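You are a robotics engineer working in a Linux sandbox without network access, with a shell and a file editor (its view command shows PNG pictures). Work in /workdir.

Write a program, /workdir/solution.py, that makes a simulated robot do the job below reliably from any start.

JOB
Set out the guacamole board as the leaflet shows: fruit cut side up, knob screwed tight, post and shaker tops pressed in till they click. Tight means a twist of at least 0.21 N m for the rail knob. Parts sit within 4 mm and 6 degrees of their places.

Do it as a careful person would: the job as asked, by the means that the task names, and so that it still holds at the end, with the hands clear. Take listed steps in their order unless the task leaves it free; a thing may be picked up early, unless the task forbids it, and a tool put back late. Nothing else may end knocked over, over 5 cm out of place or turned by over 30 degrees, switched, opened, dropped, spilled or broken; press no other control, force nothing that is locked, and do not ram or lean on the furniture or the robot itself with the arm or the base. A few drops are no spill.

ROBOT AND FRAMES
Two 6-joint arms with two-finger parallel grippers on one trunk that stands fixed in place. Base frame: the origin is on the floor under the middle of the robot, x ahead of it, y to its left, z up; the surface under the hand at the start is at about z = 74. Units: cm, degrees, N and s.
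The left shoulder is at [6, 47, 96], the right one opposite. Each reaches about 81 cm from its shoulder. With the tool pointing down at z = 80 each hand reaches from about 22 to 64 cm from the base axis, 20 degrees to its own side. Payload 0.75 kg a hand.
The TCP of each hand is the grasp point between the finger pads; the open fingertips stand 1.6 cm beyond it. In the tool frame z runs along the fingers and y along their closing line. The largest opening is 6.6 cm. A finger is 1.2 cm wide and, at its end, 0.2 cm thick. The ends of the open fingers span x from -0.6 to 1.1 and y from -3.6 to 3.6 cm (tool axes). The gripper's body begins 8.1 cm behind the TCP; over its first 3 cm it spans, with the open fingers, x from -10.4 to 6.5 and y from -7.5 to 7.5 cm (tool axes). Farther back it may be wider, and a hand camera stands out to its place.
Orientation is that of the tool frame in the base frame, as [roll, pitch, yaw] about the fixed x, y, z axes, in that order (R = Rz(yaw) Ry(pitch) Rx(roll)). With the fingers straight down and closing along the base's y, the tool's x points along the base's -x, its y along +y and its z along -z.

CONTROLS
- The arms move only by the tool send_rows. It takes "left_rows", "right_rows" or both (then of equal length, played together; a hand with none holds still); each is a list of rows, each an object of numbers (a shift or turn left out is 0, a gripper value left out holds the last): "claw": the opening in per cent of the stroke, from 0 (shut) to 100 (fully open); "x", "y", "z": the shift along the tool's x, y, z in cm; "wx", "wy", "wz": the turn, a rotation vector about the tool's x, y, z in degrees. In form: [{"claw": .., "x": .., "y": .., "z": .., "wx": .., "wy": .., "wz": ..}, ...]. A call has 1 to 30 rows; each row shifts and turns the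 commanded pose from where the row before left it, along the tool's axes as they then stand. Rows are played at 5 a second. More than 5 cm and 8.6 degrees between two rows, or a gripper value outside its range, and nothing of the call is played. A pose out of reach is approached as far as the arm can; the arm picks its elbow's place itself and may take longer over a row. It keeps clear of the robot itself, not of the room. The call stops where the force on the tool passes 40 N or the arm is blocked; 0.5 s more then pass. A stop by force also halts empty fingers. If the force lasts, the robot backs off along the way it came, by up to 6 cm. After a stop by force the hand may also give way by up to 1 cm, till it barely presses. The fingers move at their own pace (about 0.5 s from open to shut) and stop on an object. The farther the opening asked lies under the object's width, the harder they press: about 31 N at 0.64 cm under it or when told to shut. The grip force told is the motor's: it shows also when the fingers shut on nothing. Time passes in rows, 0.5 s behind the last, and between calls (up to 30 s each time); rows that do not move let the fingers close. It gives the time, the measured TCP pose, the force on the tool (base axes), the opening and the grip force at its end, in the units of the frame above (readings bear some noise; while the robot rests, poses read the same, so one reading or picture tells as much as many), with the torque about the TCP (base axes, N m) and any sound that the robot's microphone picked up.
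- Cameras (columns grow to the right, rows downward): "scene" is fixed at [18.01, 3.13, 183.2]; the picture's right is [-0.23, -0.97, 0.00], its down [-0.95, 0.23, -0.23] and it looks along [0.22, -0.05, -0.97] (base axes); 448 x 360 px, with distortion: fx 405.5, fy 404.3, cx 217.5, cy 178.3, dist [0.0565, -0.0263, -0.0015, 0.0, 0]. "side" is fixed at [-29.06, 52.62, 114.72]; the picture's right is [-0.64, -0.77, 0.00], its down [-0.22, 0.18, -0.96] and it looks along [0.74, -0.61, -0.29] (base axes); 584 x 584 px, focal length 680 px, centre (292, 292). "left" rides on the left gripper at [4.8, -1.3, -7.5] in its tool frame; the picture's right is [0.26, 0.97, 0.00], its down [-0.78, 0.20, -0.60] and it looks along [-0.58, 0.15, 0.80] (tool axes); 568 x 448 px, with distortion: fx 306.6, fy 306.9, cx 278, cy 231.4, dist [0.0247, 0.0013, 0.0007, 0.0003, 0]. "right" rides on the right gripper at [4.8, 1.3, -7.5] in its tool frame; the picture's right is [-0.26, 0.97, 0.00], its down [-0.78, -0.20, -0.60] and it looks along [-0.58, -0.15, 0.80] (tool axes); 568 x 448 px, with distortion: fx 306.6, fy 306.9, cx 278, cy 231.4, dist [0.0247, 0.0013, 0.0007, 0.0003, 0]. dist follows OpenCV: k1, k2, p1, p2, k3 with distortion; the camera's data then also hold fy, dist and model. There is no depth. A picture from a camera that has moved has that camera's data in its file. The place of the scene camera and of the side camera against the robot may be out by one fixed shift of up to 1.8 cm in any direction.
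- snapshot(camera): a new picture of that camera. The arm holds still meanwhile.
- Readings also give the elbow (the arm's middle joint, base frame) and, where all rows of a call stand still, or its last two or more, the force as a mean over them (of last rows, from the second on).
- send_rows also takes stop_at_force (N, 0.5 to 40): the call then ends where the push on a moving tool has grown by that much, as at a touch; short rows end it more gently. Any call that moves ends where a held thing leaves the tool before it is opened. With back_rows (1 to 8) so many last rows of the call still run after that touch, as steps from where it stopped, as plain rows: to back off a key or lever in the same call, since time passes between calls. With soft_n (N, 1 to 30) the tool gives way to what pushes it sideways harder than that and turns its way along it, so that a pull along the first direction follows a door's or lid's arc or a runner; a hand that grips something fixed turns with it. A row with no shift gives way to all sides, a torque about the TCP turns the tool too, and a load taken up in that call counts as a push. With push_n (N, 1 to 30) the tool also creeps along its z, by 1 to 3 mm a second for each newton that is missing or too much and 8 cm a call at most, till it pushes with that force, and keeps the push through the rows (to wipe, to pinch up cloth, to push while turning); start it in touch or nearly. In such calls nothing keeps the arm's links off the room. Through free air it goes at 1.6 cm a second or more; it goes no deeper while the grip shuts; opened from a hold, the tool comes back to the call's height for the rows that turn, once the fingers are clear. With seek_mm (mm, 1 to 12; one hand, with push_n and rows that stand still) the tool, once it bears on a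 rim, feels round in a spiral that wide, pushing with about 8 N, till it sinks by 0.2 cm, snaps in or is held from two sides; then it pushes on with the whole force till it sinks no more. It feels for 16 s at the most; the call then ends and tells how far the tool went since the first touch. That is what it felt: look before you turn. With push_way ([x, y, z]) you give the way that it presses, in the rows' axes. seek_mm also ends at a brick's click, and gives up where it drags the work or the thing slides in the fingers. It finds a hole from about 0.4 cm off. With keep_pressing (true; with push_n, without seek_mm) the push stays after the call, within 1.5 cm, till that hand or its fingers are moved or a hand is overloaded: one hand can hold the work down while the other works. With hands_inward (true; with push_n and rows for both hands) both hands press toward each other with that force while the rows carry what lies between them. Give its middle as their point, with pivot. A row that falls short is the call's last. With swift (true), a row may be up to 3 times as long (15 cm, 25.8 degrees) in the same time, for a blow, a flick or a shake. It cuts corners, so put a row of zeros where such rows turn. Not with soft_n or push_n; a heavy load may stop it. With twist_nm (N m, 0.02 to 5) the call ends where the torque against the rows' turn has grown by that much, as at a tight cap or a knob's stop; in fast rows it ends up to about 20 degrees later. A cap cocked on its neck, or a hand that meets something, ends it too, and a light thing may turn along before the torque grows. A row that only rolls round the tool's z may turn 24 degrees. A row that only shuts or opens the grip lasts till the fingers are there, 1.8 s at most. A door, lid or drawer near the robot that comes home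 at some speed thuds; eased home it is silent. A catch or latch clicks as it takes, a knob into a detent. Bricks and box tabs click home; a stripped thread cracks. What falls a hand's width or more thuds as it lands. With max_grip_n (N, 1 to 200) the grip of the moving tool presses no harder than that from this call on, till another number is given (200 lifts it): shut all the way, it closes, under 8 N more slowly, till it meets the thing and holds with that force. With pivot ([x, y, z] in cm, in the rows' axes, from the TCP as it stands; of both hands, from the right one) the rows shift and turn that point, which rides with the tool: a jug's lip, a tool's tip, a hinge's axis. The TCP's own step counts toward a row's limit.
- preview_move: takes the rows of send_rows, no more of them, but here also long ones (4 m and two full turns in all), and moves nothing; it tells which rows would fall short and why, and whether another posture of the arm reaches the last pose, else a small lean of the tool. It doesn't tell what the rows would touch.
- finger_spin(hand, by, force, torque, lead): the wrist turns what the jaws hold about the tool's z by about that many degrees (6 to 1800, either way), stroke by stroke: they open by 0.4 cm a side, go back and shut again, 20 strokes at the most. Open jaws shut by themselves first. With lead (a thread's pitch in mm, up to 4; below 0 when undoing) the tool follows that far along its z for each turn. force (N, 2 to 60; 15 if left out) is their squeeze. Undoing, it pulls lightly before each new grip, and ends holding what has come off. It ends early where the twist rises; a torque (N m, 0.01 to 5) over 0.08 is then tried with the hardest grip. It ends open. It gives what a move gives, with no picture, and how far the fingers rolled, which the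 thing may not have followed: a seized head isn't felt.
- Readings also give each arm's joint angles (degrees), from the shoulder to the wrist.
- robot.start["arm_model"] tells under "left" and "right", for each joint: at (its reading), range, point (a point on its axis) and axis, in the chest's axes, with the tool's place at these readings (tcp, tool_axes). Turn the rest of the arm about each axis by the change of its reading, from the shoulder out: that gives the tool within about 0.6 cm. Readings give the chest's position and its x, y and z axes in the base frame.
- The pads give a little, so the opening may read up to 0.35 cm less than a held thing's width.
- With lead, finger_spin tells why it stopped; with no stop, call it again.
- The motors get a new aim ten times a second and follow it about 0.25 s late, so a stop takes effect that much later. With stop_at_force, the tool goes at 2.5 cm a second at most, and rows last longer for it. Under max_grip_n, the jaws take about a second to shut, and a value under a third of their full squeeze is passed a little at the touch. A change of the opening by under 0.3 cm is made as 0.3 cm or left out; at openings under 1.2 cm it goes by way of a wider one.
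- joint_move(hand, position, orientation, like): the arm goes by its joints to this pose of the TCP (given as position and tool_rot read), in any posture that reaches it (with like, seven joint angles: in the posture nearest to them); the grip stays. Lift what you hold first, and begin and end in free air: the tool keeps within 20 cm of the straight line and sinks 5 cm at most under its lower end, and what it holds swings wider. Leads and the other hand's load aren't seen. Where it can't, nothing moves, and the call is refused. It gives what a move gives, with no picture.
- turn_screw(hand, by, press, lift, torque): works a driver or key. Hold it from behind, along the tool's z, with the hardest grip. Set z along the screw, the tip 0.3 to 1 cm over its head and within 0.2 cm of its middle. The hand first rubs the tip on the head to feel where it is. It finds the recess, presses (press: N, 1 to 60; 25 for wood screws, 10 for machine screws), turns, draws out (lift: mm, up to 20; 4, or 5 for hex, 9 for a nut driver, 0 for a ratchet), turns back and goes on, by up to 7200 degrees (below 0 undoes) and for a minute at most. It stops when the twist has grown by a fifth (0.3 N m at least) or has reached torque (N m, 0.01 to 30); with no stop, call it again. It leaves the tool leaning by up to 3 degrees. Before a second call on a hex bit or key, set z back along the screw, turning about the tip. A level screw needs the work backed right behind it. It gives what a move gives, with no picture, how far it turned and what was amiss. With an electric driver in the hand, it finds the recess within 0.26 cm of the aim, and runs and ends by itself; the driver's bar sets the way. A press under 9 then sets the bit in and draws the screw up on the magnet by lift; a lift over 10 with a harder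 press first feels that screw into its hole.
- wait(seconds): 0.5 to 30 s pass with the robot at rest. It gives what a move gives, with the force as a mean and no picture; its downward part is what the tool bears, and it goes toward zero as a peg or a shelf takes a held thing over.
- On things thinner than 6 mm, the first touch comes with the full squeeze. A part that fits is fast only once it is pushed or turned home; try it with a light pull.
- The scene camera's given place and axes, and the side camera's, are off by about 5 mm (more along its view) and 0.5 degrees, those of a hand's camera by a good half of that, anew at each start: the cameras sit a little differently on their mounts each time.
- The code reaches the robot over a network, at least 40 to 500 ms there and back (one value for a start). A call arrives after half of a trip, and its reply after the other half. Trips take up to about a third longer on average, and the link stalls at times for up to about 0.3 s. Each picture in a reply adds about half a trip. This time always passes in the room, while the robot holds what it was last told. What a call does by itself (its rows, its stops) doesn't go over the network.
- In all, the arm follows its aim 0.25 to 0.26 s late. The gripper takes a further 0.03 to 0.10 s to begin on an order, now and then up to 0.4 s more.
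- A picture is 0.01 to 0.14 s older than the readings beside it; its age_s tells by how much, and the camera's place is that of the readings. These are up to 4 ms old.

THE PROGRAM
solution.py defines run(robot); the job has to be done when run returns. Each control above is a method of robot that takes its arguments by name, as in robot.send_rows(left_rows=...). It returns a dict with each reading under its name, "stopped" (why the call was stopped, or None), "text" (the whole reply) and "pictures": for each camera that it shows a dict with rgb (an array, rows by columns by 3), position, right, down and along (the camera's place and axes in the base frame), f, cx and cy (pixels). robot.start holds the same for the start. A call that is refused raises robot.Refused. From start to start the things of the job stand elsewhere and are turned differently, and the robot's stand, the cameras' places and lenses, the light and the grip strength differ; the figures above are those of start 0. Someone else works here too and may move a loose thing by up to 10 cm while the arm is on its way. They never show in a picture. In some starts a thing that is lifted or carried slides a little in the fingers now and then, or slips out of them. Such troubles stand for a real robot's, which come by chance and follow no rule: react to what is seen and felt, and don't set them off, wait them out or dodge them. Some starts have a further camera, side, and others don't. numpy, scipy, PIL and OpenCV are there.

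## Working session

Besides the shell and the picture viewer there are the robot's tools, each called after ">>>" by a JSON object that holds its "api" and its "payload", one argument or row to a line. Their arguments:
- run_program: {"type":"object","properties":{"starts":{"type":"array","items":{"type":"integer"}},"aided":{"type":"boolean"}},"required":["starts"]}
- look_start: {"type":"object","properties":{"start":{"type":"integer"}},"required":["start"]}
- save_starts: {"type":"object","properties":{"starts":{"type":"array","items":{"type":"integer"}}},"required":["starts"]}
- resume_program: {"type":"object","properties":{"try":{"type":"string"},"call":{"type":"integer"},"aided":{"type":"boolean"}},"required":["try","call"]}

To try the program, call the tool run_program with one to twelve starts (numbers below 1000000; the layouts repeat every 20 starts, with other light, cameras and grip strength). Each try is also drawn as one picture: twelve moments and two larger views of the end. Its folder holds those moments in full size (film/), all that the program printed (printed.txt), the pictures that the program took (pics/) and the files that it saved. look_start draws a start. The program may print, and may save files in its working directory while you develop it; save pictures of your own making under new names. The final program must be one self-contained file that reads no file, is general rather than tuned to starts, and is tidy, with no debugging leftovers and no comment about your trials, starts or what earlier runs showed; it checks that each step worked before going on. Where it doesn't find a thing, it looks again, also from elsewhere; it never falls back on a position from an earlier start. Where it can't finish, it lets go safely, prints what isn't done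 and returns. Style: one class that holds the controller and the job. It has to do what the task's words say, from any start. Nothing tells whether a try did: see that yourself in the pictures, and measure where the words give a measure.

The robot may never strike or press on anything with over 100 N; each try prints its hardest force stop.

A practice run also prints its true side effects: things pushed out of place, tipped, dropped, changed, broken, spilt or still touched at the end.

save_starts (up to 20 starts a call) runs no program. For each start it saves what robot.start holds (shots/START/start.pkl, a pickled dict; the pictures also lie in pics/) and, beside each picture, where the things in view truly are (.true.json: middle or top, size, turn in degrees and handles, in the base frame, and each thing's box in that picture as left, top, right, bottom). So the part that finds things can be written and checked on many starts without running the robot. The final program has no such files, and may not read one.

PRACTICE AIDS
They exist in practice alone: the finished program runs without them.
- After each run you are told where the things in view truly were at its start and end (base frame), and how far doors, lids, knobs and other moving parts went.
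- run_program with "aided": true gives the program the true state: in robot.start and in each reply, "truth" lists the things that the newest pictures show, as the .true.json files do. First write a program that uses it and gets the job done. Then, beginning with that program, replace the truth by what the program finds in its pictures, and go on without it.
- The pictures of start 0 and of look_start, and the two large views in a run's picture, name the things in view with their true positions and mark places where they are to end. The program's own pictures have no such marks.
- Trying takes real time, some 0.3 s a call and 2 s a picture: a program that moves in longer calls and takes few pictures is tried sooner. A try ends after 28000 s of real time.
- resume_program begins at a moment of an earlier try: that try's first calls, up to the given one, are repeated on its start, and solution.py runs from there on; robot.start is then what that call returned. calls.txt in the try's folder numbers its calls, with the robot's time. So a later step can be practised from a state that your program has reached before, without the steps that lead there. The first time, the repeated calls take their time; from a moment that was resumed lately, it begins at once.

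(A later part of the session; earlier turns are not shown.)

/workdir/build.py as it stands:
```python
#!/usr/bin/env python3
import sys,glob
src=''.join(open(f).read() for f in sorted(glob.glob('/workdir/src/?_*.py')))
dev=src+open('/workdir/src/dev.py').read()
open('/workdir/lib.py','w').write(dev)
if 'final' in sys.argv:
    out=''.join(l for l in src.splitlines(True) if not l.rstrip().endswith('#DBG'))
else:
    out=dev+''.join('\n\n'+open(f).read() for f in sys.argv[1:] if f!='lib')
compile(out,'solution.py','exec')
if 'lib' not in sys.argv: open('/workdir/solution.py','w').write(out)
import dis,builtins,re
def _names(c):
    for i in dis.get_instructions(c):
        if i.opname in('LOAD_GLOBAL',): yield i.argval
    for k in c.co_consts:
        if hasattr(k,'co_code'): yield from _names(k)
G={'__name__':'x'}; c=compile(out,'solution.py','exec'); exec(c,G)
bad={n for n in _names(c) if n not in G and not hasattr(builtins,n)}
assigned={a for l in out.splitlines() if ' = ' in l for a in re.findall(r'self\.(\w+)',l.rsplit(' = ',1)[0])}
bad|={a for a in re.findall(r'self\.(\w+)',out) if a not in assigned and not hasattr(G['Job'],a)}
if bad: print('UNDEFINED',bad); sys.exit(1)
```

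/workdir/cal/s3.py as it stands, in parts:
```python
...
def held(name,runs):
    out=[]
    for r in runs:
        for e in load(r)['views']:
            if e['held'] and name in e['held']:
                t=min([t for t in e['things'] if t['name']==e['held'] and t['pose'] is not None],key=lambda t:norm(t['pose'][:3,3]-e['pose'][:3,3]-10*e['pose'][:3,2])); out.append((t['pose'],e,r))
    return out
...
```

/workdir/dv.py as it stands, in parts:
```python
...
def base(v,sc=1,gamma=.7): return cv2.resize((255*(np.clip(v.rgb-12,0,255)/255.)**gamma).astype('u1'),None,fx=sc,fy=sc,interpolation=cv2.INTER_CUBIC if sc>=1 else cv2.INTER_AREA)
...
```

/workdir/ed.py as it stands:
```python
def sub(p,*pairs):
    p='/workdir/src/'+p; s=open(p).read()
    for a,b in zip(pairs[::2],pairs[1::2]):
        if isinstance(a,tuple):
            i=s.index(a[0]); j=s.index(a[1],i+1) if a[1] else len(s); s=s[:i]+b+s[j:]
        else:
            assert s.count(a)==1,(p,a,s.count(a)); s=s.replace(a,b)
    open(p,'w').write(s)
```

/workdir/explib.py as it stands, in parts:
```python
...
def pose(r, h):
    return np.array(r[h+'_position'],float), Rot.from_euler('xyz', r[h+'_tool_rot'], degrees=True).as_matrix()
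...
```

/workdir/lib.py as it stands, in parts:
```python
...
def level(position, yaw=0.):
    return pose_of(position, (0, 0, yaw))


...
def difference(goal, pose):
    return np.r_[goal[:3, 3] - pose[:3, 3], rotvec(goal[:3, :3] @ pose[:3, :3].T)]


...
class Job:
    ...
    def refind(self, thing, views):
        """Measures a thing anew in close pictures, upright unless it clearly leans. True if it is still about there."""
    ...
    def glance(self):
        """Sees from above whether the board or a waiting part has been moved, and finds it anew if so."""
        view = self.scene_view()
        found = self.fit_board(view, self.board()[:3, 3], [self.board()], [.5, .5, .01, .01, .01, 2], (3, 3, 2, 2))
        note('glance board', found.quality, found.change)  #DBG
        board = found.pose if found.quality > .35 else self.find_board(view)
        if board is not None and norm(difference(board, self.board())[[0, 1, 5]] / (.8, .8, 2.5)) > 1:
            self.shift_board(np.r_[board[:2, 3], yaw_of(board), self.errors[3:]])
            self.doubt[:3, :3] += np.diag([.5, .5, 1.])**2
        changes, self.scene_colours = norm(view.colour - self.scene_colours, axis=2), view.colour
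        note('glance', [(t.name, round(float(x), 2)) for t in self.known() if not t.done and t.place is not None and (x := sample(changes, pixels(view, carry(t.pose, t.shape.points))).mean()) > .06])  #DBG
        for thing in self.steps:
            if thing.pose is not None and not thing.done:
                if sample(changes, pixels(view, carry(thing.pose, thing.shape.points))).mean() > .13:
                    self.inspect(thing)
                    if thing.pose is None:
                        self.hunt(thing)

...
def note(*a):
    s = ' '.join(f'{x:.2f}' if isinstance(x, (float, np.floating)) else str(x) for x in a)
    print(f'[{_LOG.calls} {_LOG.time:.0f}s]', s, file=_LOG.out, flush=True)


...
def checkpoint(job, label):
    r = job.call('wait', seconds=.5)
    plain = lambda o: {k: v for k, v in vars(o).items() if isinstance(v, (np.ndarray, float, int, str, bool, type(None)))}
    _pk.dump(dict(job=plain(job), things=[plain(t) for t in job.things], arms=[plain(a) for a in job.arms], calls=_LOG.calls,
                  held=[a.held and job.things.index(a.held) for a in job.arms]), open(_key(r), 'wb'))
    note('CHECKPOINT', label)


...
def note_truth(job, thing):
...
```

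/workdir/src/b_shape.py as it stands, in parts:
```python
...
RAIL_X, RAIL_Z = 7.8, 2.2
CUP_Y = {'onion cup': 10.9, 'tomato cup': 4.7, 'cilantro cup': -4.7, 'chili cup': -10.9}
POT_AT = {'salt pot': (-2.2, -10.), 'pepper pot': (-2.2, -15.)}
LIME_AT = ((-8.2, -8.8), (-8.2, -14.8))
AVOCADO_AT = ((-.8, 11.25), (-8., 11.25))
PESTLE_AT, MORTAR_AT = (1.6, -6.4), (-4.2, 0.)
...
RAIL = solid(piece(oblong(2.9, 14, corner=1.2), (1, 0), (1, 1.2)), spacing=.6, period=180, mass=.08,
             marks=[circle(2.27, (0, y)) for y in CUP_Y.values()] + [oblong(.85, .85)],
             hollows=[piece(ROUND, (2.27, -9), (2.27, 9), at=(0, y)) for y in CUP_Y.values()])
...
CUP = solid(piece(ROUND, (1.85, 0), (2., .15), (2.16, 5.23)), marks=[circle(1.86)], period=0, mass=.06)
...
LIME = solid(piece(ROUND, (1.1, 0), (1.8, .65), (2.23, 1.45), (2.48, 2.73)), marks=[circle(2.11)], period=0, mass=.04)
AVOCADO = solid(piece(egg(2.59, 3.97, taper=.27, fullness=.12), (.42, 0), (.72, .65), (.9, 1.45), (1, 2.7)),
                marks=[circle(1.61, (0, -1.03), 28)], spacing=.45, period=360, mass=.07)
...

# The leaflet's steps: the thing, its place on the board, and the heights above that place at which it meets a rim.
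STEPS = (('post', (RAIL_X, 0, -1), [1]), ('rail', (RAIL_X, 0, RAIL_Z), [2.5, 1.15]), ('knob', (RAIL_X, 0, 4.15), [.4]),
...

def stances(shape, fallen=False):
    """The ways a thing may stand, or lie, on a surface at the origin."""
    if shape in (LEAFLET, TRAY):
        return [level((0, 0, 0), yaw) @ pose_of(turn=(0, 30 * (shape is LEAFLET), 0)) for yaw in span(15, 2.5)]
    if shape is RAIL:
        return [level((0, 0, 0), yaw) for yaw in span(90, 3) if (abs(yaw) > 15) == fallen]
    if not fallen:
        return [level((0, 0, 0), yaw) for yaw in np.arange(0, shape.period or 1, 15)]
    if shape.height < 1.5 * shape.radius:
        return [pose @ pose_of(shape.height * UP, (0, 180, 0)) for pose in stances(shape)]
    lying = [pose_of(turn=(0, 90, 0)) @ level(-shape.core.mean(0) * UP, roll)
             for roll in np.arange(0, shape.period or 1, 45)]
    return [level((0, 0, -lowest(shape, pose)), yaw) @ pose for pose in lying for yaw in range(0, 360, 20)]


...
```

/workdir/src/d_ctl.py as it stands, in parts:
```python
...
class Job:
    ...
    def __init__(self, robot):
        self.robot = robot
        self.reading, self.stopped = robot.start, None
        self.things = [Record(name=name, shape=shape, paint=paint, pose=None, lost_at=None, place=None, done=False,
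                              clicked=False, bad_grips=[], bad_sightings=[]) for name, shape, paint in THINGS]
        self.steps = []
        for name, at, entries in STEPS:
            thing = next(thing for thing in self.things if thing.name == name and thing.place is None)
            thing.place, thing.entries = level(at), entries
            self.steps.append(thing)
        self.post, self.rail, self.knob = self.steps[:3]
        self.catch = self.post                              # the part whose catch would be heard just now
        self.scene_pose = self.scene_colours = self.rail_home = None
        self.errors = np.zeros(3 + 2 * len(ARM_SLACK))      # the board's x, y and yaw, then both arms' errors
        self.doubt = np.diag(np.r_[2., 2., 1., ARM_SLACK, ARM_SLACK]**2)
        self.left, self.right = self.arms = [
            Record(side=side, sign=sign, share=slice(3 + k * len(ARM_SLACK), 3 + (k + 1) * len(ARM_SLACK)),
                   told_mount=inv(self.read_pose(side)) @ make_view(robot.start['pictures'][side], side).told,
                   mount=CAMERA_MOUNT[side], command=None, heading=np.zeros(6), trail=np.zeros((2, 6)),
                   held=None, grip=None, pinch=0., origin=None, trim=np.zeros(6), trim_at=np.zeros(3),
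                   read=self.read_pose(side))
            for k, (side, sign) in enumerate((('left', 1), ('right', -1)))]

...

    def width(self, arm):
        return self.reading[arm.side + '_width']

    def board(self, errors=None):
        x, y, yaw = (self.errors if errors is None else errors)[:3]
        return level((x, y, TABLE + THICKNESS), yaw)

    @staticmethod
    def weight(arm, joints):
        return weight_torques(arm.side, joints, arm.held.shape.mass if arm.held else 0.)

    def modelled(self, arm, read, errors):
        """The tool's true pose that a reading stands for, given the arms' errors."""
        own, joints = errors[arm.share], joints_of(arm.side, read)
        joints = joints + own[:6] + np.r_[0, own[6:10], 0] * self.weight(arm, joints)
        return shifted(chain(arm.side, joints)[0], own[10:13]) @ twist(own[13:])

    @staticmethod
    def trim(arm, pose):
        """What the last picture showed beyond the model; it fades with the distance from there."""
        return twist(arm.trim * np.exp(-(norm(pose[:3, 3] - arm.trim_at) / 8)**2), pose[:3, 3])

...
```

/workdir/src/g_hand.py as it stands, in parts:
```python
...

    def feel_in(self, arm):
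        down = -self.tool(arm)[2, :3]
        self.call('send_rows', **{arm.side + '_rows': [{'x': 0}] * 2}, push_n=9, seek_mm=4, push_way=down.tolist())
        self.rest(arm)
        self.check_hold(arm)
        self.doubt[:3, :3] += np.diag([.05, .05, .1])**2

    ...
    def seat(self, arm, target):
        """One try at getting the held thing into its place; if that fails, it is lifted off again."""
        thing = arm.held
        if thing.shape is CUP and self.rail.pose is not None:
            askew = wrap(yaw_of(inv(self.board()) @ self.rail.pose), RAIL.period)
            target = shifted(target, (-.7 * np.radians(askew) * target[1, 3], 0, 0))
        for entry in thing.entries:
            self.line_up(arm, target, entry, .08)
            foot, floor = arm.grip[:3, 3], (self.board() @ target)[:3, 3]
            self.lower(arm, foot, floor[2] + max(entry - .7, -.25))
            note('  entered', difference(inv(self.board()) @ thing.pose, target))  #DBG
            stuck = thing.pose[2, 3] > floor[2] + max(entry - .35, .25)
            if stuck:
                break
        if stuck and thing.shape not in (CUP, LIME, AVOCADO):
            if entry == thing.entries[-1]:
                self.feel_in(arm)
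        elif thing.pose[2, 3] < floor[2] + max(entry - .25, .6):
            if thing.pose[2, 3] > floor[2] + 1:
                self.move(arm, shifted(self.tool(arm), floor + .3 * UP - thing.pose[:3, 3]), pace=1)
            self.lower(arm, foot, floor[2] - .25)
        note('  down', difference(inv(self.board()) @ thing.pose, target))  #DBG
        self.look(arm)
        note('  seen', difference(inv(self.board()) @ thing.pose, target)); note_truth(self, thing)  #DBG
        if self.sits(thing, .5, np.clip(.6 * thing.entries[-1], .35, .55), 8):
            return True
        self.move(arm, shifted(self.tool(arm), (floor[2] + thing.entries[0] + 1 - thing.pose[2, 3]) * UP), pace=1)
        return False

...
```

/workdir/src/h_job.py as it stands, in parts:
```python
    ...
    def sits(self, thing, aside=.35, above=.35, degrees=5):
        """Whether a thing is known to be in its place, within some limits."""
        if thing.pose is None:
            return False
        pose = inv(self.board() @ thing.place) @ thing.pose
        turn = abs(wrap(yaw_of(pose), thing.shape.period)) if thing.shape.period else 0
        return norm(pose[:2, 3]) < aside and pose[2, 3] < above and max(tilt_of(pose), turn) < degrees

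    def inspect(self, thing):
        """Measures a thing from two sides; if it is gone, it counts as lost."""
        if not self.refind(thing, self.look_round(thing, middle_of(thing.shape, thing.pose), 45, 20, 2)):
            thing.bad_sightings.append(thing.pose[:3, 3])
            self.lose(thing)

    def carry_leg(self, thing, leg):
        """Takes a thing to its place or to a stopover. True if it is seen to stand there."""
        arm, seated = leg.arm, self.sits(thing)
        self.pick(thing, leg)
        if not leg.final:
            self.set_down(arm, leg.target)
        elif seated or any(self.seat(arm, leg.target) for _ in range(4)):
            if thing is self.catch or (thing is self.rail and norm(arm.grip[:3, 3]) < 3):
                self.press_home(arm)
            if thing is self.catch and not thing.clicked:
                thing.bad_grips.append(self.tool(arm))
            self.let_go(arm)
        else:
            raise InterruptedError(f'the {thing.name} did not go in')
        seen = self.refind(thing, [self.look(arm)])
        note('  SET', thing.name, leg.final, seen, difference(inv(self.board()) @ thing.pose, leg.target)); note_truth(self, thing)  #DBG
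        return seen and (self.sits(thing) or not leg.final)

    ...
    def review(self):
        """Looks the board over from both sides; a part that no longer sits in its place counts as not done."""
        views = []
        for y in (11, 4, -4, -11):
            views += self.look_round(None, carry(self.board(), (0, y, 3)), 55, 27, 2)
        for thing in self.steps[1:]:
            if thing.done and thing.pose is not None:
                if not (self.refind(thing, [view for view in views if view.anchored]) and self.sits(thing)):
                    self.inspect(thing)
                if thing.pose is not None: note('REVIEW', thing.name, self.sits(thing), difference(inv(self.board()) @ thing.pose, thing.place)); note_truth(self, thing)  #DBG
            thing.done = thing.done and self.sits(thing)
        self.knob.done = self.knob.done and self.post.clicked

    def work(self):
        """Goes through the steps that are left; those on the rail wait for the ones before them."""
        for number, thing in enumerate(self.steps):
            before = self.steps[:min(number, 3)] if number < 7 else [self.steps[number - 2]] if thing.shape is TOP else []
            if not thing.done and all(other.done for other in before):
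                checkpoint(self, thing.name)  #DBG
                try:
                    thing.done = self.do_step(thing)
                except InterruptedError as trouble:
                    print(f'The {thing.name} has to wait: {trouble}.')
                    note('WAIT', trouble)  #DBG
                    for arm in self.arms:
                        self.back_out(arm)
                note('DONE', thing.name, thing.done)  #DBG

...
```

```bash
cd /workdir && cat > tmp/e1.py <<'EOF'
from ed import sub
sub('g_hand.py', """    def feel_in(self, arm):
""", """    @staticmethod
    def can_press(arm):
        \"\"\"Whether the held thing bears a push, and is gripped near enough to its middle to pass one on.\"\"\"
        return arm.held.shape not in (CUP, LIME, AVOCADO) and norm(inv(arm.grip)[:2, 3]) < 6.5

    def feel_in(self, arm):
""", """        for entry in thing.entries:
            self.line_up""", """        ahead = [entry for entry in thing.entries[:-1] if not self.sits(thing, .5, entry - .3, 15)]
        for entry in ahead + thing.entries[-1:]:
            self.line_up""", "if stuck and thing.shape not in (CUP, LIME, AVOCADO):", "if stuck and self.can_press(arm):",
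"np.clip(.6 * thing.entries[-1], .35, .55), 8):", "np.clip(.6 * thing.entries[-1], .35, .55), 11 if thing is self.rail else 8):",
"(floor[2] + thing.entries[0] + 1 - thing.pose[2, 3])", "(floor[2] + entry + .8 - thing.pose[2, 3])")
sub('h_job.py', "if thing is self.catch or (thing is self.rail and norm(arm.grip[:3, 3]) < 3):", "if thing in (self.catch, self.rail) and self.can_press(arm):",
("        for thing in self.steps[1:]:\n            if thing.done", "        self.knob.done = self.knob.done and"), """        for thing in self.steps[::-1]:
            if thing.done and not any(other.done and other.base is thing is not self.rail for other in self.steps):
                for again in (False, True):
                    if again:
                        self.inspect(thing)
                    thing.done = (again or self.refind(thing, views)) and self.sits(thing, .45, .6, 8)
                    if thing.pose is not None: note('REVIEW', thing.name, thing.done, difference(inv(self.board()) @ thing.pose, thing.place)); note_truth(self, thing)  #DBG
                    if thing.done:
                        break
""", """55, 27, 2)
""", """55, 27, 2)
        views = [view for view in views if view.anchored]
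""", ("""        for number, thing in enumerate(self.steps):
            before""", """                checkpoint(self, thing.name)"""), """        for thing in self.steps:
            if not thing.done and (thing.base is None or thing.base.done):
""", "Goes through the steps that are left; those on the rail wait for the ones before them.", "Goes through the steps that are left; each waits for the one that it builds on.")
sub('d_ctl.py', """        for name, at, entries in STEPS:
            thing = next(thing for thing in self.things if thing.name == name and thing.place is None)
            thing.place, thing.entries = level(at), entries
""", """        for name, base, at, entries in STEPS:
            thing = next(thing for thing in self.things if thing.name == name and thing.place is None)
            thing.place, thing.entries = level(at), entries
            thing.base = next((other for other in self.steps if other.name == base), None)
""")
sub('b_shape.py', ("# The leaflet's steps", "def stances"), """# The leaflet's steps: the part, what it builds on, its place on the board, and how far above that it meets a rim.
STEPS = (('post', None, (RAIL_X, 0, -1), [1]),
         ('rail', 'post', (RAIL_X, 0, RAIL_Z), [2.5, 1.15]),
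         ('knob', 'rail', (RAIL_X, 0, 4.15), [.4]),
         *[(name, 'knob', (RAIL_X, y, 0), [RAIL_Z + RAIL.height]) for name, y in CUP_Y.items()],
         ('mortar', None, (*MORTAR_AT, -1), [.9]),
         ('pestle', None, (*PESTLE_AT, -1), [.9]),
         *[(name, None, (*at, -1), [1]) for name, at in POT_AT.items()],
         *[('shaker top', name, (*at, 2.5), [.7]) for name, at in POT_AT.items()],
         *[('lime', None, (*at, -1), [.1]) for at in LIME_AT],
         *[('avocado', None, (*at, -1), [.1]) for at in AVOCADO_AT])


""")
EOF
./py tmp/e1.py; ./build.py
```

```text
(no output)
```

```bash
cd /workdir && cat > tmp/e1.py <<'EOF'
from ed import sub
sub('h_job.py', "other.base is thing is not self.rail for", "other.base is thing for")
EOF
./py tmp/e1.py; ./build.py
```

```text
(no output)
```

>>> {"api": "run_program", "payload": {
  "starts": [0,1,2,4,5,7,9,11,12,14],
  "aided": true
}}

```text
start 0: the program ran to its end; ended at 2123 s after 1279 calls; force stops 1, the hardest at 40 N; side effects: none; picture: runs/019_start0/film.png
truly, at the start (base frame, cm): guacamole board middle [49.4, -8.3, 75.2], turned -92.0 degrees; cup rail middle [30.2, -8.5, 74.6], turned -90.0 degrees; onion cup middle [54.7, -35.2, 77.1], turned -90.0 degrees; tomato cup middle [45.8, 17.9, 77.1], turned -90.0 degrees; cilantro cup middle [38.2, 18.0, 77.1], turned -90.0 degrees; chili cup middle [57.0, -44.7, 77.1], turned -139.0 degrees; stone mortar middle [56.2, 31.0, 77.3], turned -145.0 degrees; stone pestle middle [47.2, -47.2, 78.0], turned -90.0 degrees; halved avocado middle [39.1, 27.9, 75.9], turned 90.0 degrees; halved lime middle [37.8, -33.3, 75.8], turned 3.0 degrees; halved avocado middle [31.7, 28.0, 75.9], turned 90.0 degrees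; halved lime middle [33.8, -44.6, 75.8], turned -90.0 degrees; salt pot middle [48.6, -33.4, 76.6], turned 65.0 degrees; pepper pot middle [49.3, -40.2, 76.6], turned 6.0 degrees; rail post middle [62.0, 14.9, 76.9], turned 73.0 degrees; rail knob middle [29.6, 19.8, 76.3], turned -124.0 degrees
truly, at the end (base frame, cm): guacamole board middle [49.4, -8.3, 75.2], turned -92.0 degrees; cup rail middle [57.3, -9.0, 79.5], turned 86.0 degrees; onion cup middle [57.9, 1.8, 78.9], turned -135.0 degrees; tomato cup middle [57.6, -4.3, 79.0], turned 171.0 degrees; cilantro cup middle [57.0, -13.7, 79.0], turned -90.0 degrees; chili cup middle [56.2, -19.4, 80.3], turned -171.0 degrees; stone mortar middle [45.3, -8.1, 78.2], turned 146.0 degrees; stone pestle middle [50.8, -14.8, 78.8], turned -158.0 degrees; halved avocado middle [39.1, 27.9, 75.9], turned 90.0 degrees; halved lime middle [37.8, -33.2, 75.8], turned 3.0 degrees; halved avocado middle [31.7, 28.0, 75.9], turned 90.0 degrees; halved lime middle [33.8, -44.5, 75.8], turned -90.0 degrees; salt pot middle [43.2, -39.2, 76.6], turned 76.0 degrees; pepper pot middle [46.7, -23.7, 77.9], turned 61.0 degrees; rail post middle [57.3, -8.9, 78.6], turned -2.0 degrees; rail knob middle [57.3, -9.4, 81.9], turned 180.0 degrees
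Trying again: the tomato cup did not go in.
Trying again: the chili cup did not go in.
Trying again: the chili cup did not go in.
Trying again: the chili cup did not go in.
Trying again: the chili cup did not go in.
Trying again: the chili cup is not seen where it was.
Trying again: the chili cup is not seen where it was.
Trying again: the mortar did not go in.
Trying again: the mortar did not go in.
Trying again: the pestle stands otherwise than planned.
Trying again: the shaker top did not go in.
The shaker top has to wait: the arm was stopped on its way.
The shaker top has to wait: the arm was stopped on its way.
The lime has to wait: the arm was stopped on its way.
The lime has to wait: the arm was stopped on its way.
The avocado has to wait: the arm was stopped on its way.
The avocado has to wait: the arm was stopped on its way.
Giving up: the arm was stopped on its way.
Not done: chili cup, shaker top, shaker top, lime, lime, avocado, avocado.

start 1: the program ran to its end; ended at 1210 s after 747 calls; force stops 0; side effects: none; picture: runs/019_start1/film.png
truly, at the start (base frame, cm): guacamole board middle [42.9, -4.0, 75.2], turned -86.0 degrees; cup rail middle [24.6, -5.0, 74.6], turned -90.0 degrees; onion cup middle [49.7, -30.2, 77.1], turned -90.0 degrees; tomato cup middle [42.7, 23.5, 77.1], turned -96.0 degrees; cilantro cup middle [34.6, 25.4, 77.1], turned -91.0 degrees; chili cup middle [62.0, -31.3, 76.6], turned -15.0 degrees; stone mortar middle [47.5, 39.2, 77.4], turned 116.0 degrees; stone pestle middle [42.2, -42.2, 78.0], turned -90.0 degrees; halved avocado middle [35.6, 35.3, 75.9], turned 89.0 degrees; halved lime middle [28.8, -30.8, 75.8], turned -90.0 degrees; halved avocado middle [28.2, 35.5, 75.9], turned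 89.0 degrees; halved lime middle [28.5, -43.7, 75.8], turned 78.0 degrees; salt pot middle [42.4, -29.4, 76.6], turned -90.0 degrees; pepper pot middle [42.4, -35.8, 76.6], turned -90.0 degrees; rail post middle [51.3, 28.3, 77.4], turned 131.0 degrees; rail knob middle [26.4, 24.4, 76.3], turned 114.0 degrees
truly, at the end (base frame, cm): guacamole board middle [42.9, -4.0, 75.2], turned -86.0 degrees; cup rail middle [50.7, -3.4, 79.2], turned 93.0 degrees; onion cup middle [50.1, 7.4, 78.9], turned 13.0 degrees; tomato cup middle [50.4, 1.2, 78.9], turned -82.0 degrees; cilantro cup middle [51.0, -8.2, 78.9], turned -27.0 degrees; chili cup middle [51.3, -14.4, 78.9], turned 25.0 degrees; stone mortar middle [38.6, -4.3, 78.2], turned 33.0 degrees; stone pestle middle [44.9, -10.3, 78.8], turned -99.0 degrees; halved avocado middle [41.2, 7.4, 76.7], turned 94.0 degrees; halved lime middle [35.8, -19.6, 76.7], turned 4.0 degrees; halved avocado middle [34.2, 6.6, 76.7], turned 92.0 degrees; halved lime middle [35.2, -13.5, 76.7], turned 62.0 degrees; salt pot middle [41.4, -14.2, 77.4], turned -56.0 degrees; pepper pot middle [41.7, -19.2, 77.4], turned -28.0 degrees; rail post middle [50.7, -3.5, 78.2], turned 2.0 degrees; rail knob middle [50.6, -3.5, 81.6], turned -176.0 degrees
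The board is set out.

start 2: the program ran to its end; ended at 2015 s after 1082 calls; force stops 6, the hardest at 56 N; side effects: none; picture: runs/019_start2/film.png
truly, at the start (base frame, cm): guacamole board middle [54.5, -4.1, 75.2], turned -89.0 degrees; cup rail middle [35.4, -5.2, 74.6], turned -99.0 degrees; onion cup middle [58.9, -30.4, 77.1], turned -92.0 degrees; tomato cup middle [52.4, 23.0, 77.1], turned -70.0 degrees; cilantro cup middle [45.1, 23.8, 77.1], turned -86.0 degrees; chili cup middle [73.2, -31.6, 76.6], turned 10.0 degrees; stone mortar middle [63.5, 38.7, 77.3], turned 92.0 degrees; stone pestle middle [51.1, -42.2, 78.0], turned -92.0 degrees; halved avocado middle [45.1, 33.8, 75.9], turned 94.0 degrees; halved lime middle [38.0, -30.4, 75.8], turned -92.0 degrees; halved avocado middle [37.8, 33.2, 75.9], turned 94.0 degrees; halved lime middle [34.8, -40.8, 75.9], turned 160.0 degrees; salt pot middle [51.7, -34.5, 76.6], turned -137.0 degrees; pepper pot middle [44.3, -36.8, 76.6], turned 132.0 degrees; rail post middle [60.4, 22.2, 77.4], turned 32.0 degrees; rail knob middle [35.7, 20.4, 76.3], turned -117.0 degrees
truly, at the end (base frame, cm): guacamole board middle [55.2, -4.9, 75.2], turned -90.0 degrees; cup rail middle [63.0, -5.0, 79.2], turned -90.0 degrees; onion cup middle [63.0, 6.0, 78.9], turned -41.0 degrees; tomato cup middle [63.0, -0.2, 78.9], turned -17.0 degrees; cilantro cup middle [63.0, -9.6, 78.9], turned -138.0 degrees; chili cup middle [63.0, -15.8, 78.9], turned 46.0 degrees; stone mortar middle [51.0, -4.9, 78.2], turned 32.0 degrees; stone pestle middle [56.8, -11.3, 78.8], turned -100.0 degrees; halved avocado middle [54.6, 6.3, 76.7], turned 88.0 degrees; halved lime middle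 [46.8, -19.8, 76.7], turned -80.0 degrees; halved avocado middle [47.1, 6.4, 76.7], turned 88.0 degrees; halved lime middle [46.9, -13.7, 76.7], turned 179.0 degrees; salt pot middle [53.0, -14.9, 77.4], turned -91.0 degrees; pepper pot middle [53.0, -19.9, 77.4], turned 176.0 degrees; rail post middle [63.0, -4.9, 78.2], turned -2.0 degrees; rail knob middle [63.0, -4.9, 81.6], turned -157.0 degrees
Trying again: the tomato cup did not go in.
Trying again: the tomato cup did not go in.
Not done: knob, chili cup.

start 4: the program ran to its end; ended at 1288 s after 831 calls; force stops 0; side effects: none; picture: runs/019_start4/film.png
truly, at the start (base frame, cm): guacamole board middle [48.6, -7.7, 75.2], turned -86.0 degrees; cup rail middle [29.7, -1.1, 74.6], turned -87.0 degrees; onion cup middle [64.4, -32.5, 76.6], turned -155.0 degrees; tomato cup middle [46.9, 21.4, 77.1], turned -87.0 degrees; cilantro cup middle [41.1, 18.8, 77.1], turned -93.0 degrees; chili cup middle [53.9, -42.8, 77.1], turned -115.0 degrees; stone mortar middle [59.5, 35.8, 77.1], turned 8.0 degrees; stone pestle middle [46.3, -46.2, 78.0], turned -88.0 degrees; halved avocado middle [39.6, 31.0, 75.9], turned 93.0 degrees; halved lime middle [32.6, -35.2, 75.8], turned -88.0 degrees; halved avocado middle [32.2, 30.6, 75.9], turned 93.0 degrees; halved lime middle [32.8, -44.0, 75.8], turned -88.0 degrees; salt pot middle [46.1, -33.4, 76.6], turned -88.0 degrees; pepper pot middle [46.3, -39.8, 76.6], turned -88.0 degrees; rail post middle [56.0, 19.9, 77.4], turned -49.0 degrees; rail knob middle [32.1, 20.6, 76.3], turned -87.0 degrees
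truly, at the end (base frame, cm): guacamole board middle [48.5, -7.8, 75.2], turned -87.0 degrees; cup rail middle [56.3, -7.3, 79.1], turned 93.0 degrees; onion cup middle [55.8, 3.6, 78.9], turned -156.0 degrees; tomato cup middle [56.2, -2.6, 78.9], turned 179.0 degrees; cilantro cup middle [56.5, -12.0, 78.9], turned -75.0 degrees; chili cup middle [56.9, -18.1, 78.9], turned -65.0 degrees; stone mortar middle [44.3, -8.0, 78.2], turned 35.0 degrees; stone pestle middle [50.5, -14.1, 78.8], turned -97.0 degrees; halved avocado middle [47.2, 3.4, 76.7], turned 93.0 degrees; halved lime middle [41.1, -17.0, 76.7], turned -133.0 degrees; halved avocado middle [39.7, 3.2, 76.7], turned 94.0 degrees; halved lime middle [41.4, -23.1, 76.7], turned 34.0 degrees; salt pot middle [46.9, -17.9, 77.4], turned -52.0 degrees; pepper pot middle [47.2, -22.9, 77.4], turned -28.0 degrees; rail post middle [56.3, -7.3, 78.2], turned -87.0 degrees; rail knob middle [56.3, -7.3, 81.6], turned -179.0 degrees
Trying again: the cilantro cup did not go in.
Trying again: the chili cup slipped out of the fingers.
Not done: knob.

start 5: the program ran to its end; ended at 5665 s after 3318 calls; force stops 7, the hardest at 49 N; side effects: gt avocado broken; picture: runs/019_start5/film.png
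truly, at the start (base frame, cm): guacamole board middle [49.1, -9.0, 75.2], turned -95.0 degrees; cup rail middle [29.7, -12.2, 74.6], turned -92.0 degrees; onion cup middle [55.4, -32.5, 77.1], turned 44.0 degrees; tomato cup middle [46.4, 19.4, 77.1], turned -93.0 degrees; cilantro cup middle [38.8, 19.9, 77.1], turned -93.0 degrees; chili cup middle [68.3, -44.8, 76.6], turned -9.0 degrees; stone mortar middle [53.9, 30.8, 77.4], turned -111.0 degrees; stone pestle middle [47.2, -47.2, 78.0], turned -90.0 degrees; halved avocado middle [40.2, 29.7, 75.9], turned 87.0 degrees; halved lime middle [32.4, -34.3, 75.8], turned 149.0 degrees; halved avocado middle [32.8, 30.2, 75.9], turned 87.0 degrees; halved lime middle [35.3, -46.6, 75.8], turned 164.0 degrees; salt pot middle [47.4, -34.4, 76.6], turned -90.0 degrees; pepper pot middle [47.4, -40.8, 76.6], turned -90.0 degrees; rail post middle [55.9, 19.1, 77.4], turned 94.0 degrees; rail knob middle [31.3, 18.7, 76.3], turned -27.0 degrees
truly, at the end (base frame, cm): guacamole board middle [48.6, -8.7, 75.2], turned -96.0 degrees; cup rail middle [62.8, -8.1, 78.0], turned 91.0 degrees; onion cup middle [64.5, 2.9, 77.3], turned 11.0 degrees; tomato cup middle [33.4, -2.3, 76.6], turned 110.0 degrees; cilantro cup middle [62.8, -12.7, 77.4], turned -85.0 degrees; chili cup middle [37.3, -11.1, 78.5], turned 42.0 degrees; stone mortar middle [44.4, -8.1, 78.2], turned -96.0 degrees; stone pestle middle [49.4, -15.3, 78.8], turned 70.0 degrees; halved avocado middle [42.5, 3.5, 76.7], turned 84.0 degrees; halved lime middle [38.6, -22.6, 76.7], turned -118.0 degrees; halved avocado middle [49.2, 2.7, 76.7], turned 85.0 degrees; halved lime middle [39.3, -16.4, 76.7], turned -126.0 degrees; salt pot middle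 [45.3, -18.4, 77.4], turned -59.0 degrees; pepper pot middle [44.7, -23.4, 77.4], turned -48.0 degrees; rail post middle [62.2, -8.2, 78.7], turned 171.0 degrees; rail knob middle [64.4, -7.8, 76.2], turned -101.0 degrees
Trying again: the onion cup did not go in.
Trying again: the onion cup did not go in.
Trying again: the onion cup is not seen where it was.
Trying again: the onion cup did not go in.
Trying again: the tomato cup did not go in.
Trying again: the tomato cup did not go in.
Trying again: the tomato cup did not go in.
Trying again: the tomato cup did not go in.
Trying again: the tomato cup did not go in.
Trying again: the chili cup did not go in.
Trying again: the chili cup did not go in.
Trying again: the chili cup did not go in.
Trying again: the chili cup did not go in.
Trying again: the chili cup did not go in.
Trying again: the chili cup did not go in.
Trying again: the chili cup did not go in.
Trying again: the chili cup did not go in.
Trying again: the arm was stopped on its way.
Trying again: the tomato cup stands otherwise than planned.
Trying again: the tomato cup did not go in.
Trying again: the tomato cup did not go in.
Trying again: the tomato cup did not go in.
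Trying again: the tomato cup did not go in.
Trying again: the tomato cup did not go in.
Trying again: the tomato cup did not go in.
Trying again: the tomato cup did not go in.
Trying again: the mortar did not go in.
Trying again: the avocado is not seen where it was.
Not done: post, rail, knob, onion cup, tomato cup, cilantro cup, chili cup, avocado.

start 7: the program ran to its end; ended at 1750 s after 1106 calls; force stops 0; side effects: none; picture: runs/019_start7/film.png
truly, at the start (base frame, cm): guacamole board middle [52.9, -2.2, 75.2], turned -90.0 degrees; cup rail middle [34.4, -5.1, 74.6], turned -89.0 degrees; onion cup middle [67.4, -31.5, 76.6], turned -171.0 degrees; tomato cup middle [51.1, 25.2, 77.1], turned -87.0 degrees; cilantro cup middle [44.0, 24.2, 77.1], turned -30.0 degrees; chili cup middle [57.8, -32.8, 77.1], turned 173.0 degrees; stone mortar middle [57.6, 38.3, 77.4], turned -80.0 degrees; stone pestle middle [52.2, -42.2, 78.0], turned -90.0 degrees; halved avocado middle [43.9, 34.8, 75.9], turned 93.0 degrees; halved lime middle [38.8, -30.8, 75.8], turned -90.0 degrees; halved avocado middle [36.5, 34.5, 75.9], turned 93.0 degrees; halved lime middle [38.2, -42.2, 75.8], turned 108.0 degrees; salt pot middle [51.3, -27.1, 76.6], turned 47.0 degrees; pepper pot middle [58.5, -41.2, 76.6], turned -7.0 degrees; rail post middle [67.7, 21.2, 76.9], turned 129.0 degrees; rail knob middle [35.4, 21.6, 76.3], turned -119.0 degrees
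truly, at the end (base frame, cm): guacamole board middle [52.7, -2.4, 75.2], turned -91.0 degrees; cup rail middle [60.5, -2.6, 79.2], turned -90.0 degrees; onion cup middle [60.5, 8.4, 78.9], turned -124.0 degrees; tomato cup middle [60.5, 2.2, 78.9], turned 161.0 degrees; cilantro cup middle [60.5, -7.2, 78.9], turned -33.0 degrees; chili cup middle [60.6, -13.4, 78.9], turned -158.0 degrees; stone mortar middle [48.6, -2.4, 78.2], turned 148.0 degrees; stone pestle middle [54.3, -8.9, 78.8], turned -55.0 degrees; halved avocado middle [52.1, 9.0, 76.7], turned 91.0 degrees; halved lime middle [44.3, -17.3, 76.7], turned 9.0 degrees; halved avocado middle [44.9, 8.9, 76.7], turned 90.0 degrees; halved lime middle [44.4, -11.0, 76.7], turned 127.0 degrees; salt pot middle [50.4, -12.4, 77.4], turned 83.0 degrees; pepper pot middle [50.3, -17.4, 77.4], turned 50.0 degrees; rail post middle [60.5, -2.6, 78.2], turned 88.0 degrees; rail knob middle [60.5, -2.6, 81.6], turned 103.0 degrees
Trying again: the onion cup did not go in.
Trying again: the onion cup did not go in.
Trying again: the mortar did not go in.
Trying again: the mortar did not go in.
Not done: knob.

start 9: the program ran to its end; ended at 2174 s after 1391 calls; force stops 1, the hardest at 41 N; side effects: none; picture: runs/019_start9/film.png
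truly, at the start (base frame, cm): guacamole board middle [48.1, -7.2, 75.2], turned -89.0 degrees; cup rail middle [29.7, -8.2, 74.6], turned -92.0 degrees; onion cup middle [63.7, -34.2, 76.6], turned 45.0 degrees; tomato cup middle [48.8, 22.1, 77.1], turned 11.0 degrees; cilantro cup middle [40.2, 17.8, 77.1], turned -90.0 degrees; chili cup middle [53.3, -38.9, 77.1], turned -76.0 degrees; stone mortar middle [54.4, 36.6, 77.1], turned 114.0 degrees; stone pestle middle [38.1, -43.7, 78.0], turned 151.0 degrees; halved avocado middle [41.0, 27.8, 75.9], turned 90.0 degrees; halved lime middle [32.2, -35.6, 75.8], turned -92.0 degrees; halved avocado middle [33.6, 27.8, 75.9], turned 90.0 degrees; halved lime middle [31.9, -44.4, 75.8], turned -92.0 degrees; salt pot middle [45.8, -34.7, 76.6], turned -92.0 degrees; pepper pot middle [45.6, -41.1, 76.6], turned -92.0 degrees; rail post middle [62.8, 21.6, 76.9], turned -5.0 degrees; rail knob middle [32.9, 15.9, 76.3], turned -126.0 degrees
truly, at the end (base frame, cm): guacamole board middle [48.0, -7.2, 75.2], turned -89.0 degrees; cup rail middle [55.9, -7.6, 79.5], turned 89.0 degrees; onion cup middle [56.1, 3.2, 78.9], turned 115.0 degrees; tomato cup middle [56.0, -2.9, 79.0], turned 47.0 degrees; cilantro cup middle [55.8, -12.3, 79.0], turned -43.0 degrees; chili cup middle [55.7, -18.5, 79.0], turned -133.0 degrees; stone mortar middle [43.7, -7.2, 78.2], turned 30.0 degrees; stone pestle middle [49.7, -13.7, 78.8], turned 126.0 degrees; halved avocado middle [41.0, 27.8, 75.9], turned 90.0 degrees; halved lime middle [32.1, -35.6, 75.8], turned -92.0 degrees; halved avocado middle [33.6, 27.8, 75.9], turned 90.0 degrees; halved lime middle [31.9, -44.4, 75.8], turned -92.0 degrees; salt pot middle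 [37.6, -36.4, 76.2], turned -77.0 degrees; pepper pot middle [45.7, -22.7, 77.7], turned -34.0 degrees; rail post middle [55.9, -7.5, 78.6], turned -89.0 degrees; rail knob middle [55.9, -8.0, 81.9], turned -174.0 degrees
Trying again: the onion cup did not go in.
Trying again: the cilantro cup did not go in.
Trying again: the cilantro cup did not go in.
Trying again: the chili cup did not go in.
Trying again: the chili cup did not go in.
Trying again: the shaker top did not go in.
The shaker top has to wait: the arm was stopped on its way.
The lime has to wait: the arm was stopped on its way.
The lime has to wait: the arm was stopped on its way.
The avocado has to wait: the arm was stopped on its way.
The avocado has to wait: the arm was stopped on its way.
Giving up: the arm was stopped on its way.
Not done: chili cup, shaker top, shaker top, lime, lime, avocado, avocado.

start 11: the program ran to its end; ended at 3790 s after 1901 calls; force stops 0; side effects: none; picture: runs/019_start11/film.png
truly, at the start (base frame, cm): guacamole board middle [49.8, -9.6, 75.2], turned -92.0 degrees; cup rail middle [31.5, -13.4, 74.6], turned -85.0 degrees; onion cup middle [55.1, -38.3, 77.1], turned -170.0 degrees; tomato cup middle [45.9, 16.7, 77.1], turned -94.0 degrees; cilantro cup middle [36.4, 17.5, 77.1], turned 179.0 degrees; chili cup middle [65.4, -35.3, 76.6], turned -119.0 degrees; stone mortar middle [51.7, 35.2, 77.1], turned -27.0 degrees; stone pestle middle [47.2, -47.2, 78.0], turned -90.0 degrees; halved avocado middle [39.8, 27.1, 75.9], turned 86.0 degrees; halved lime middle [54.1, -45.6, 75.8], turned 91.0 degrees; halved avocado middle [32.4, 27.6, 75.9], turned 86.0 degrees; halved lime middle [31.7, -40.7, 75.8], turned -86.0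 degrees; salt pot middle [41.7, -35.4, 76.6], turned -61.0 degrees; pepper pot middle [48.6, -38.0, 76.6], turned 100.0 degrees; rail post middle [62.2, 19.3, 76.9], turned -37.0 degrees; rail knob middle [31.1, 17.8, 76.3], turned -94.0 degrees
truly, at the end (base frame, cm): guacamole board middle [49.5, -9.8, 75.2], turned -92.0 degrees; cup rail middle [57.3, -10.1, 79.1], turned -93.0 degrees; onion cup middle [57.9, 0.8, 78.9], turned 176.0 degrees; tomato cup middle [57.5, -5.4, 78.9], turned -67.0 degrees; cilantro cup middle [57.1, -14.8, 78.9], turned -83.0 degrees; chili cup middle [56.8, -21.0, 78.9], turned -90.0 degrees; stone mortar middle [52.1, 36.5, 77.5], turned -29.0 degrees; stone pestle middle [50.9, -16.2, 78.8], turned -52.0 degrees; halved avocado middle [41.8, 1.8, 76.7], turned 89.0 degrees; halved lime middle [40.8, -18.4, 76.7], turned 111.0 degrees; halved avocado middle [49.1, 1.5, 76.7], turned 89.0 degrees; halved lime middle [40.6, -24.4, 76.7], turned -60.0 degrees; salt pot middle [46.9, -19.7, 77.4], turned -40.0 degrees; pepper pot middle [46.7, -24.7, 77.4], turned 146.0 degrees; rail post middle [57.3, -10.1, 78.2], turned -92.0 degrees; rail knob middle [57.3, -10.1, 81.6], turned -105.0 degrees
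Trying again: the tomato cup did not go in.
Trying again: the cilantro cup did not go in.
Trying again: the cilantro cup did not go in.
Trying again: the cilantro cup slipped out of the fingers.
Trying again: the cilantro cup did not go in.
Trying again: the cilantro cup did not go in.
Trying again: the cilantro cup did not go in.
Trying again: the cilantro cup did not go in.
Trying again: the cilantro cup did not go in.
Trying again: the chili cup is not seen where it was.
Trying again: the mortar stands otherwise than planned.
Trying again: the mortar is not seen where it was.
Not done: knob, mortar.

start 12: the program ran to its end; ended at 1334 s after 878 calls; force stops 0; side effects: none; picture: runs/019_start12/film.png
truly, at the start (base frame, cm): guacamole board middle [48.2, -2.2, 75.2], turned -88.0 degrees; cup rail middle [30.3, 1.4, 74.6], turned -89.0 degrees; onion cup middle [53.1, -27.1, 77.1], turned 135.0 degrees; tomato cup middle [46.6, 24.4, 77.1], turned 90.0 degrees; cilantro cup middle [38.2, 24.6, 77.1], turned -87.0 degrees; chili cup middle [66.1, -33.0, 76.6], turned -86.0 degrees; stone mortar middle [50.2, 38.3, 77.4], turned -174.0 degrees; stone pestle middle [46.8, -41.6, 78.0], turned -90.0 degrees; halved avocado middle [38.4, 34.6, 75.9], turned 93.0 degrees; halved lime middle [33.5, -30.1, 75.8], turned -90.0 degrees; halved avocado middle [31.0, 34.1, 75.9], turned 93.0 degrees; halved lime middle [32.1, -40.9, 75.8], turned -60.0 degrees; salt pot middle [54.2, -40.2, 76.6], turned -151.0 degrees; pepper pot middle [47.1, -35.2, 76.6], turned -90.0 degrees; rail post middle [63.4, 30.9, 76.9], turned 40.0 degrees; rail knob middle [30.1, 23.2, 76.3], turned 41.0 degrees
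truly, at the end (base frame, cm): guacamole board middle [47.7, -2.6, 75.2], turned -89.0 degrees; cup rail middle [55.5, -2.5, 79.2], turned -91.0 degrees; onion cup middle [55.7, 8.4, 78.9], turned 90.0 degrees; tomato cup middle [55.6, 2.3, 78.9], turned -4.0 degrees; cilantro cup middle [55.4, -7.1, 78.9], turned -96.0 degrees; chili cup middle [55.2, -13.3, 78.9], turned -49.0 degrees; stone mortar middle [43.6, -2.7, 78.2], turned 152.0 degrees; stone pestle middle [49.4, -9.0, 78.8], turned -58.0 degrees; halved avocado middle [46.6, 8.6, 76.7], turned 91.0 degrees; halved lime middle [39.8, -17.7, 76.7], turned -76.0 degrees; halved avocado middle [39.4, 8.6, 76.7], turned 92.0 degrees; halved lime middle [39.8, -11.6, 76.7], turned 41.0 degrees; salt pot middle [45.7, -12.6, 77.4], turned -101.0 degrees; pepper pot middle [45.8, -17.7, 77.4], turned -40.0 degrees; rail post middle [55.5, -2.5, 78.2], turned 0.0 degrees; rail knob middle [55.5, -2.5, 81.6], turned -89.0 degrees
Trying again: the knob is not seen where it was.
Trying again: the pestle slipped out of the fingers.
Not done: knob, onion cup, chili cup.

start 14: the program ran to its end; ended at 2293 s after 1196 calls; force stops 0; side effects: none; picture: runs/019_start14/film.png
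truly, at the start (base frame, cm): guacamole board middle [53.2, -8.5, 75.2], turned -90.0 degrees; cup rail middle [35.1, -11.3, 74.6], turned -85.0 degrees; onion cup middle [67.4, -43.5, 76.6], turned -8.0 degrees; tomato cup middle [51.2, 18.2, 77.1], turned -87.0 degrees; cilantro cup middle [43.6, 17.7, 77.1], turned -87.0 degrees; chili cup middle [61.6, -33.6, 77.1], turned -110.0 degrees; stone mortar middle [54.8, 28.0, 77.4], turned -87.0 degrees; stone pestle middle [51.5, -46.9, 78.0], turned -91.0 degrees; halved avocado middle [44.1, 27.3, 75.9], turned -84.0 degrees; halved lime middle [38.4, -35.2, 75.8], turned -91.0 degrees; halved avocado middle [35.2, 29.2, 75.9], turned 105.0 degrees; halved lime middle [38.2, -44.0, 75.8], turned -91.0 degrees; salt pot middle [53.7, -34.8, 76.6], turned 20.0 degrees; pepper pot middle [51.9, -40.5, 76.6], turned -91.0 degrees; rail post middle [61.1, 16.2, 77.4], turned -64.0 degrees; rail knob middle [35.6, 14.3, 76.3], turned 115.0 degrees
truly, at the end (base frame, cm): guacamole board middle [53.0, -7.8, 75.2], turned -92.0 degrees; cup rail middle [60.8, -8.1, 79.2], turned -91.0 degrees; onion cup middle [61.0, 2.9, 78.9], turned 3.0 degrees; tomato cup middle [60.9, -3.3, 78.9], turned -2.0 degrees; cilantro cup middle [60.7, -12.7, 78.9], turned -143.0 degrees; chili cup middle [60.5, -18.9, 78.9], turned -115.0 degrees; stone mortar middle [48.8, -7.5, 78.2], turned 148.0 degrees; stone pestle middle [54.4, -14.2, 78.8], turned -150.0 degrees; halved avocado middle [52.6, 3.8, 76.7], turned 92.0 degrees; halved lime middle [44.7, -16.3, 76.7], turned -25.0 degrees; halved avocado middle [45.5, 3.8, 76.7], turned 87.0 degrees; halved lime middle [44.2, -22.4, 76.7], turned -11.0 degrees; salt pot middle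 [50.5, -17.7, 77.4], turned 103.0 degrees; pepper pot middle [50.3, -22.6, 77.4], turned -83.0 degrees; rail post middle [60.8, -8.0, 78.2], turned -93.0 degrees; rail knob middle [60.8, -8.0, 81.6], turned 67.0 degrees
Trying again: the onion cup did not go in.
Trying again: the onion cup did not go in.
Trying again: the tomato cup stands otherwise than planned.
Trying again: the cilantro cup stands otherwise than planned.
Trying again: the chili cup stands otherwise than planned.
Trying again: the pestle stands otherwise than planned.
Trying again: the salt pot stands otherwise than planned.
Trying again: the pepper pot stands otherwise than planned.
Trying again: the shaker top stands otherwise than planned.
Trying again: the shaker top stands otherwise than planned.
Trying again: the lime stands otherwise than planned.
Trying again: the lime stands otherwise than planned.
Trying again: the avocado stands otherwise than planned.
Trying again: the avocado stands otherwise than planned.
Not done: knob.
```

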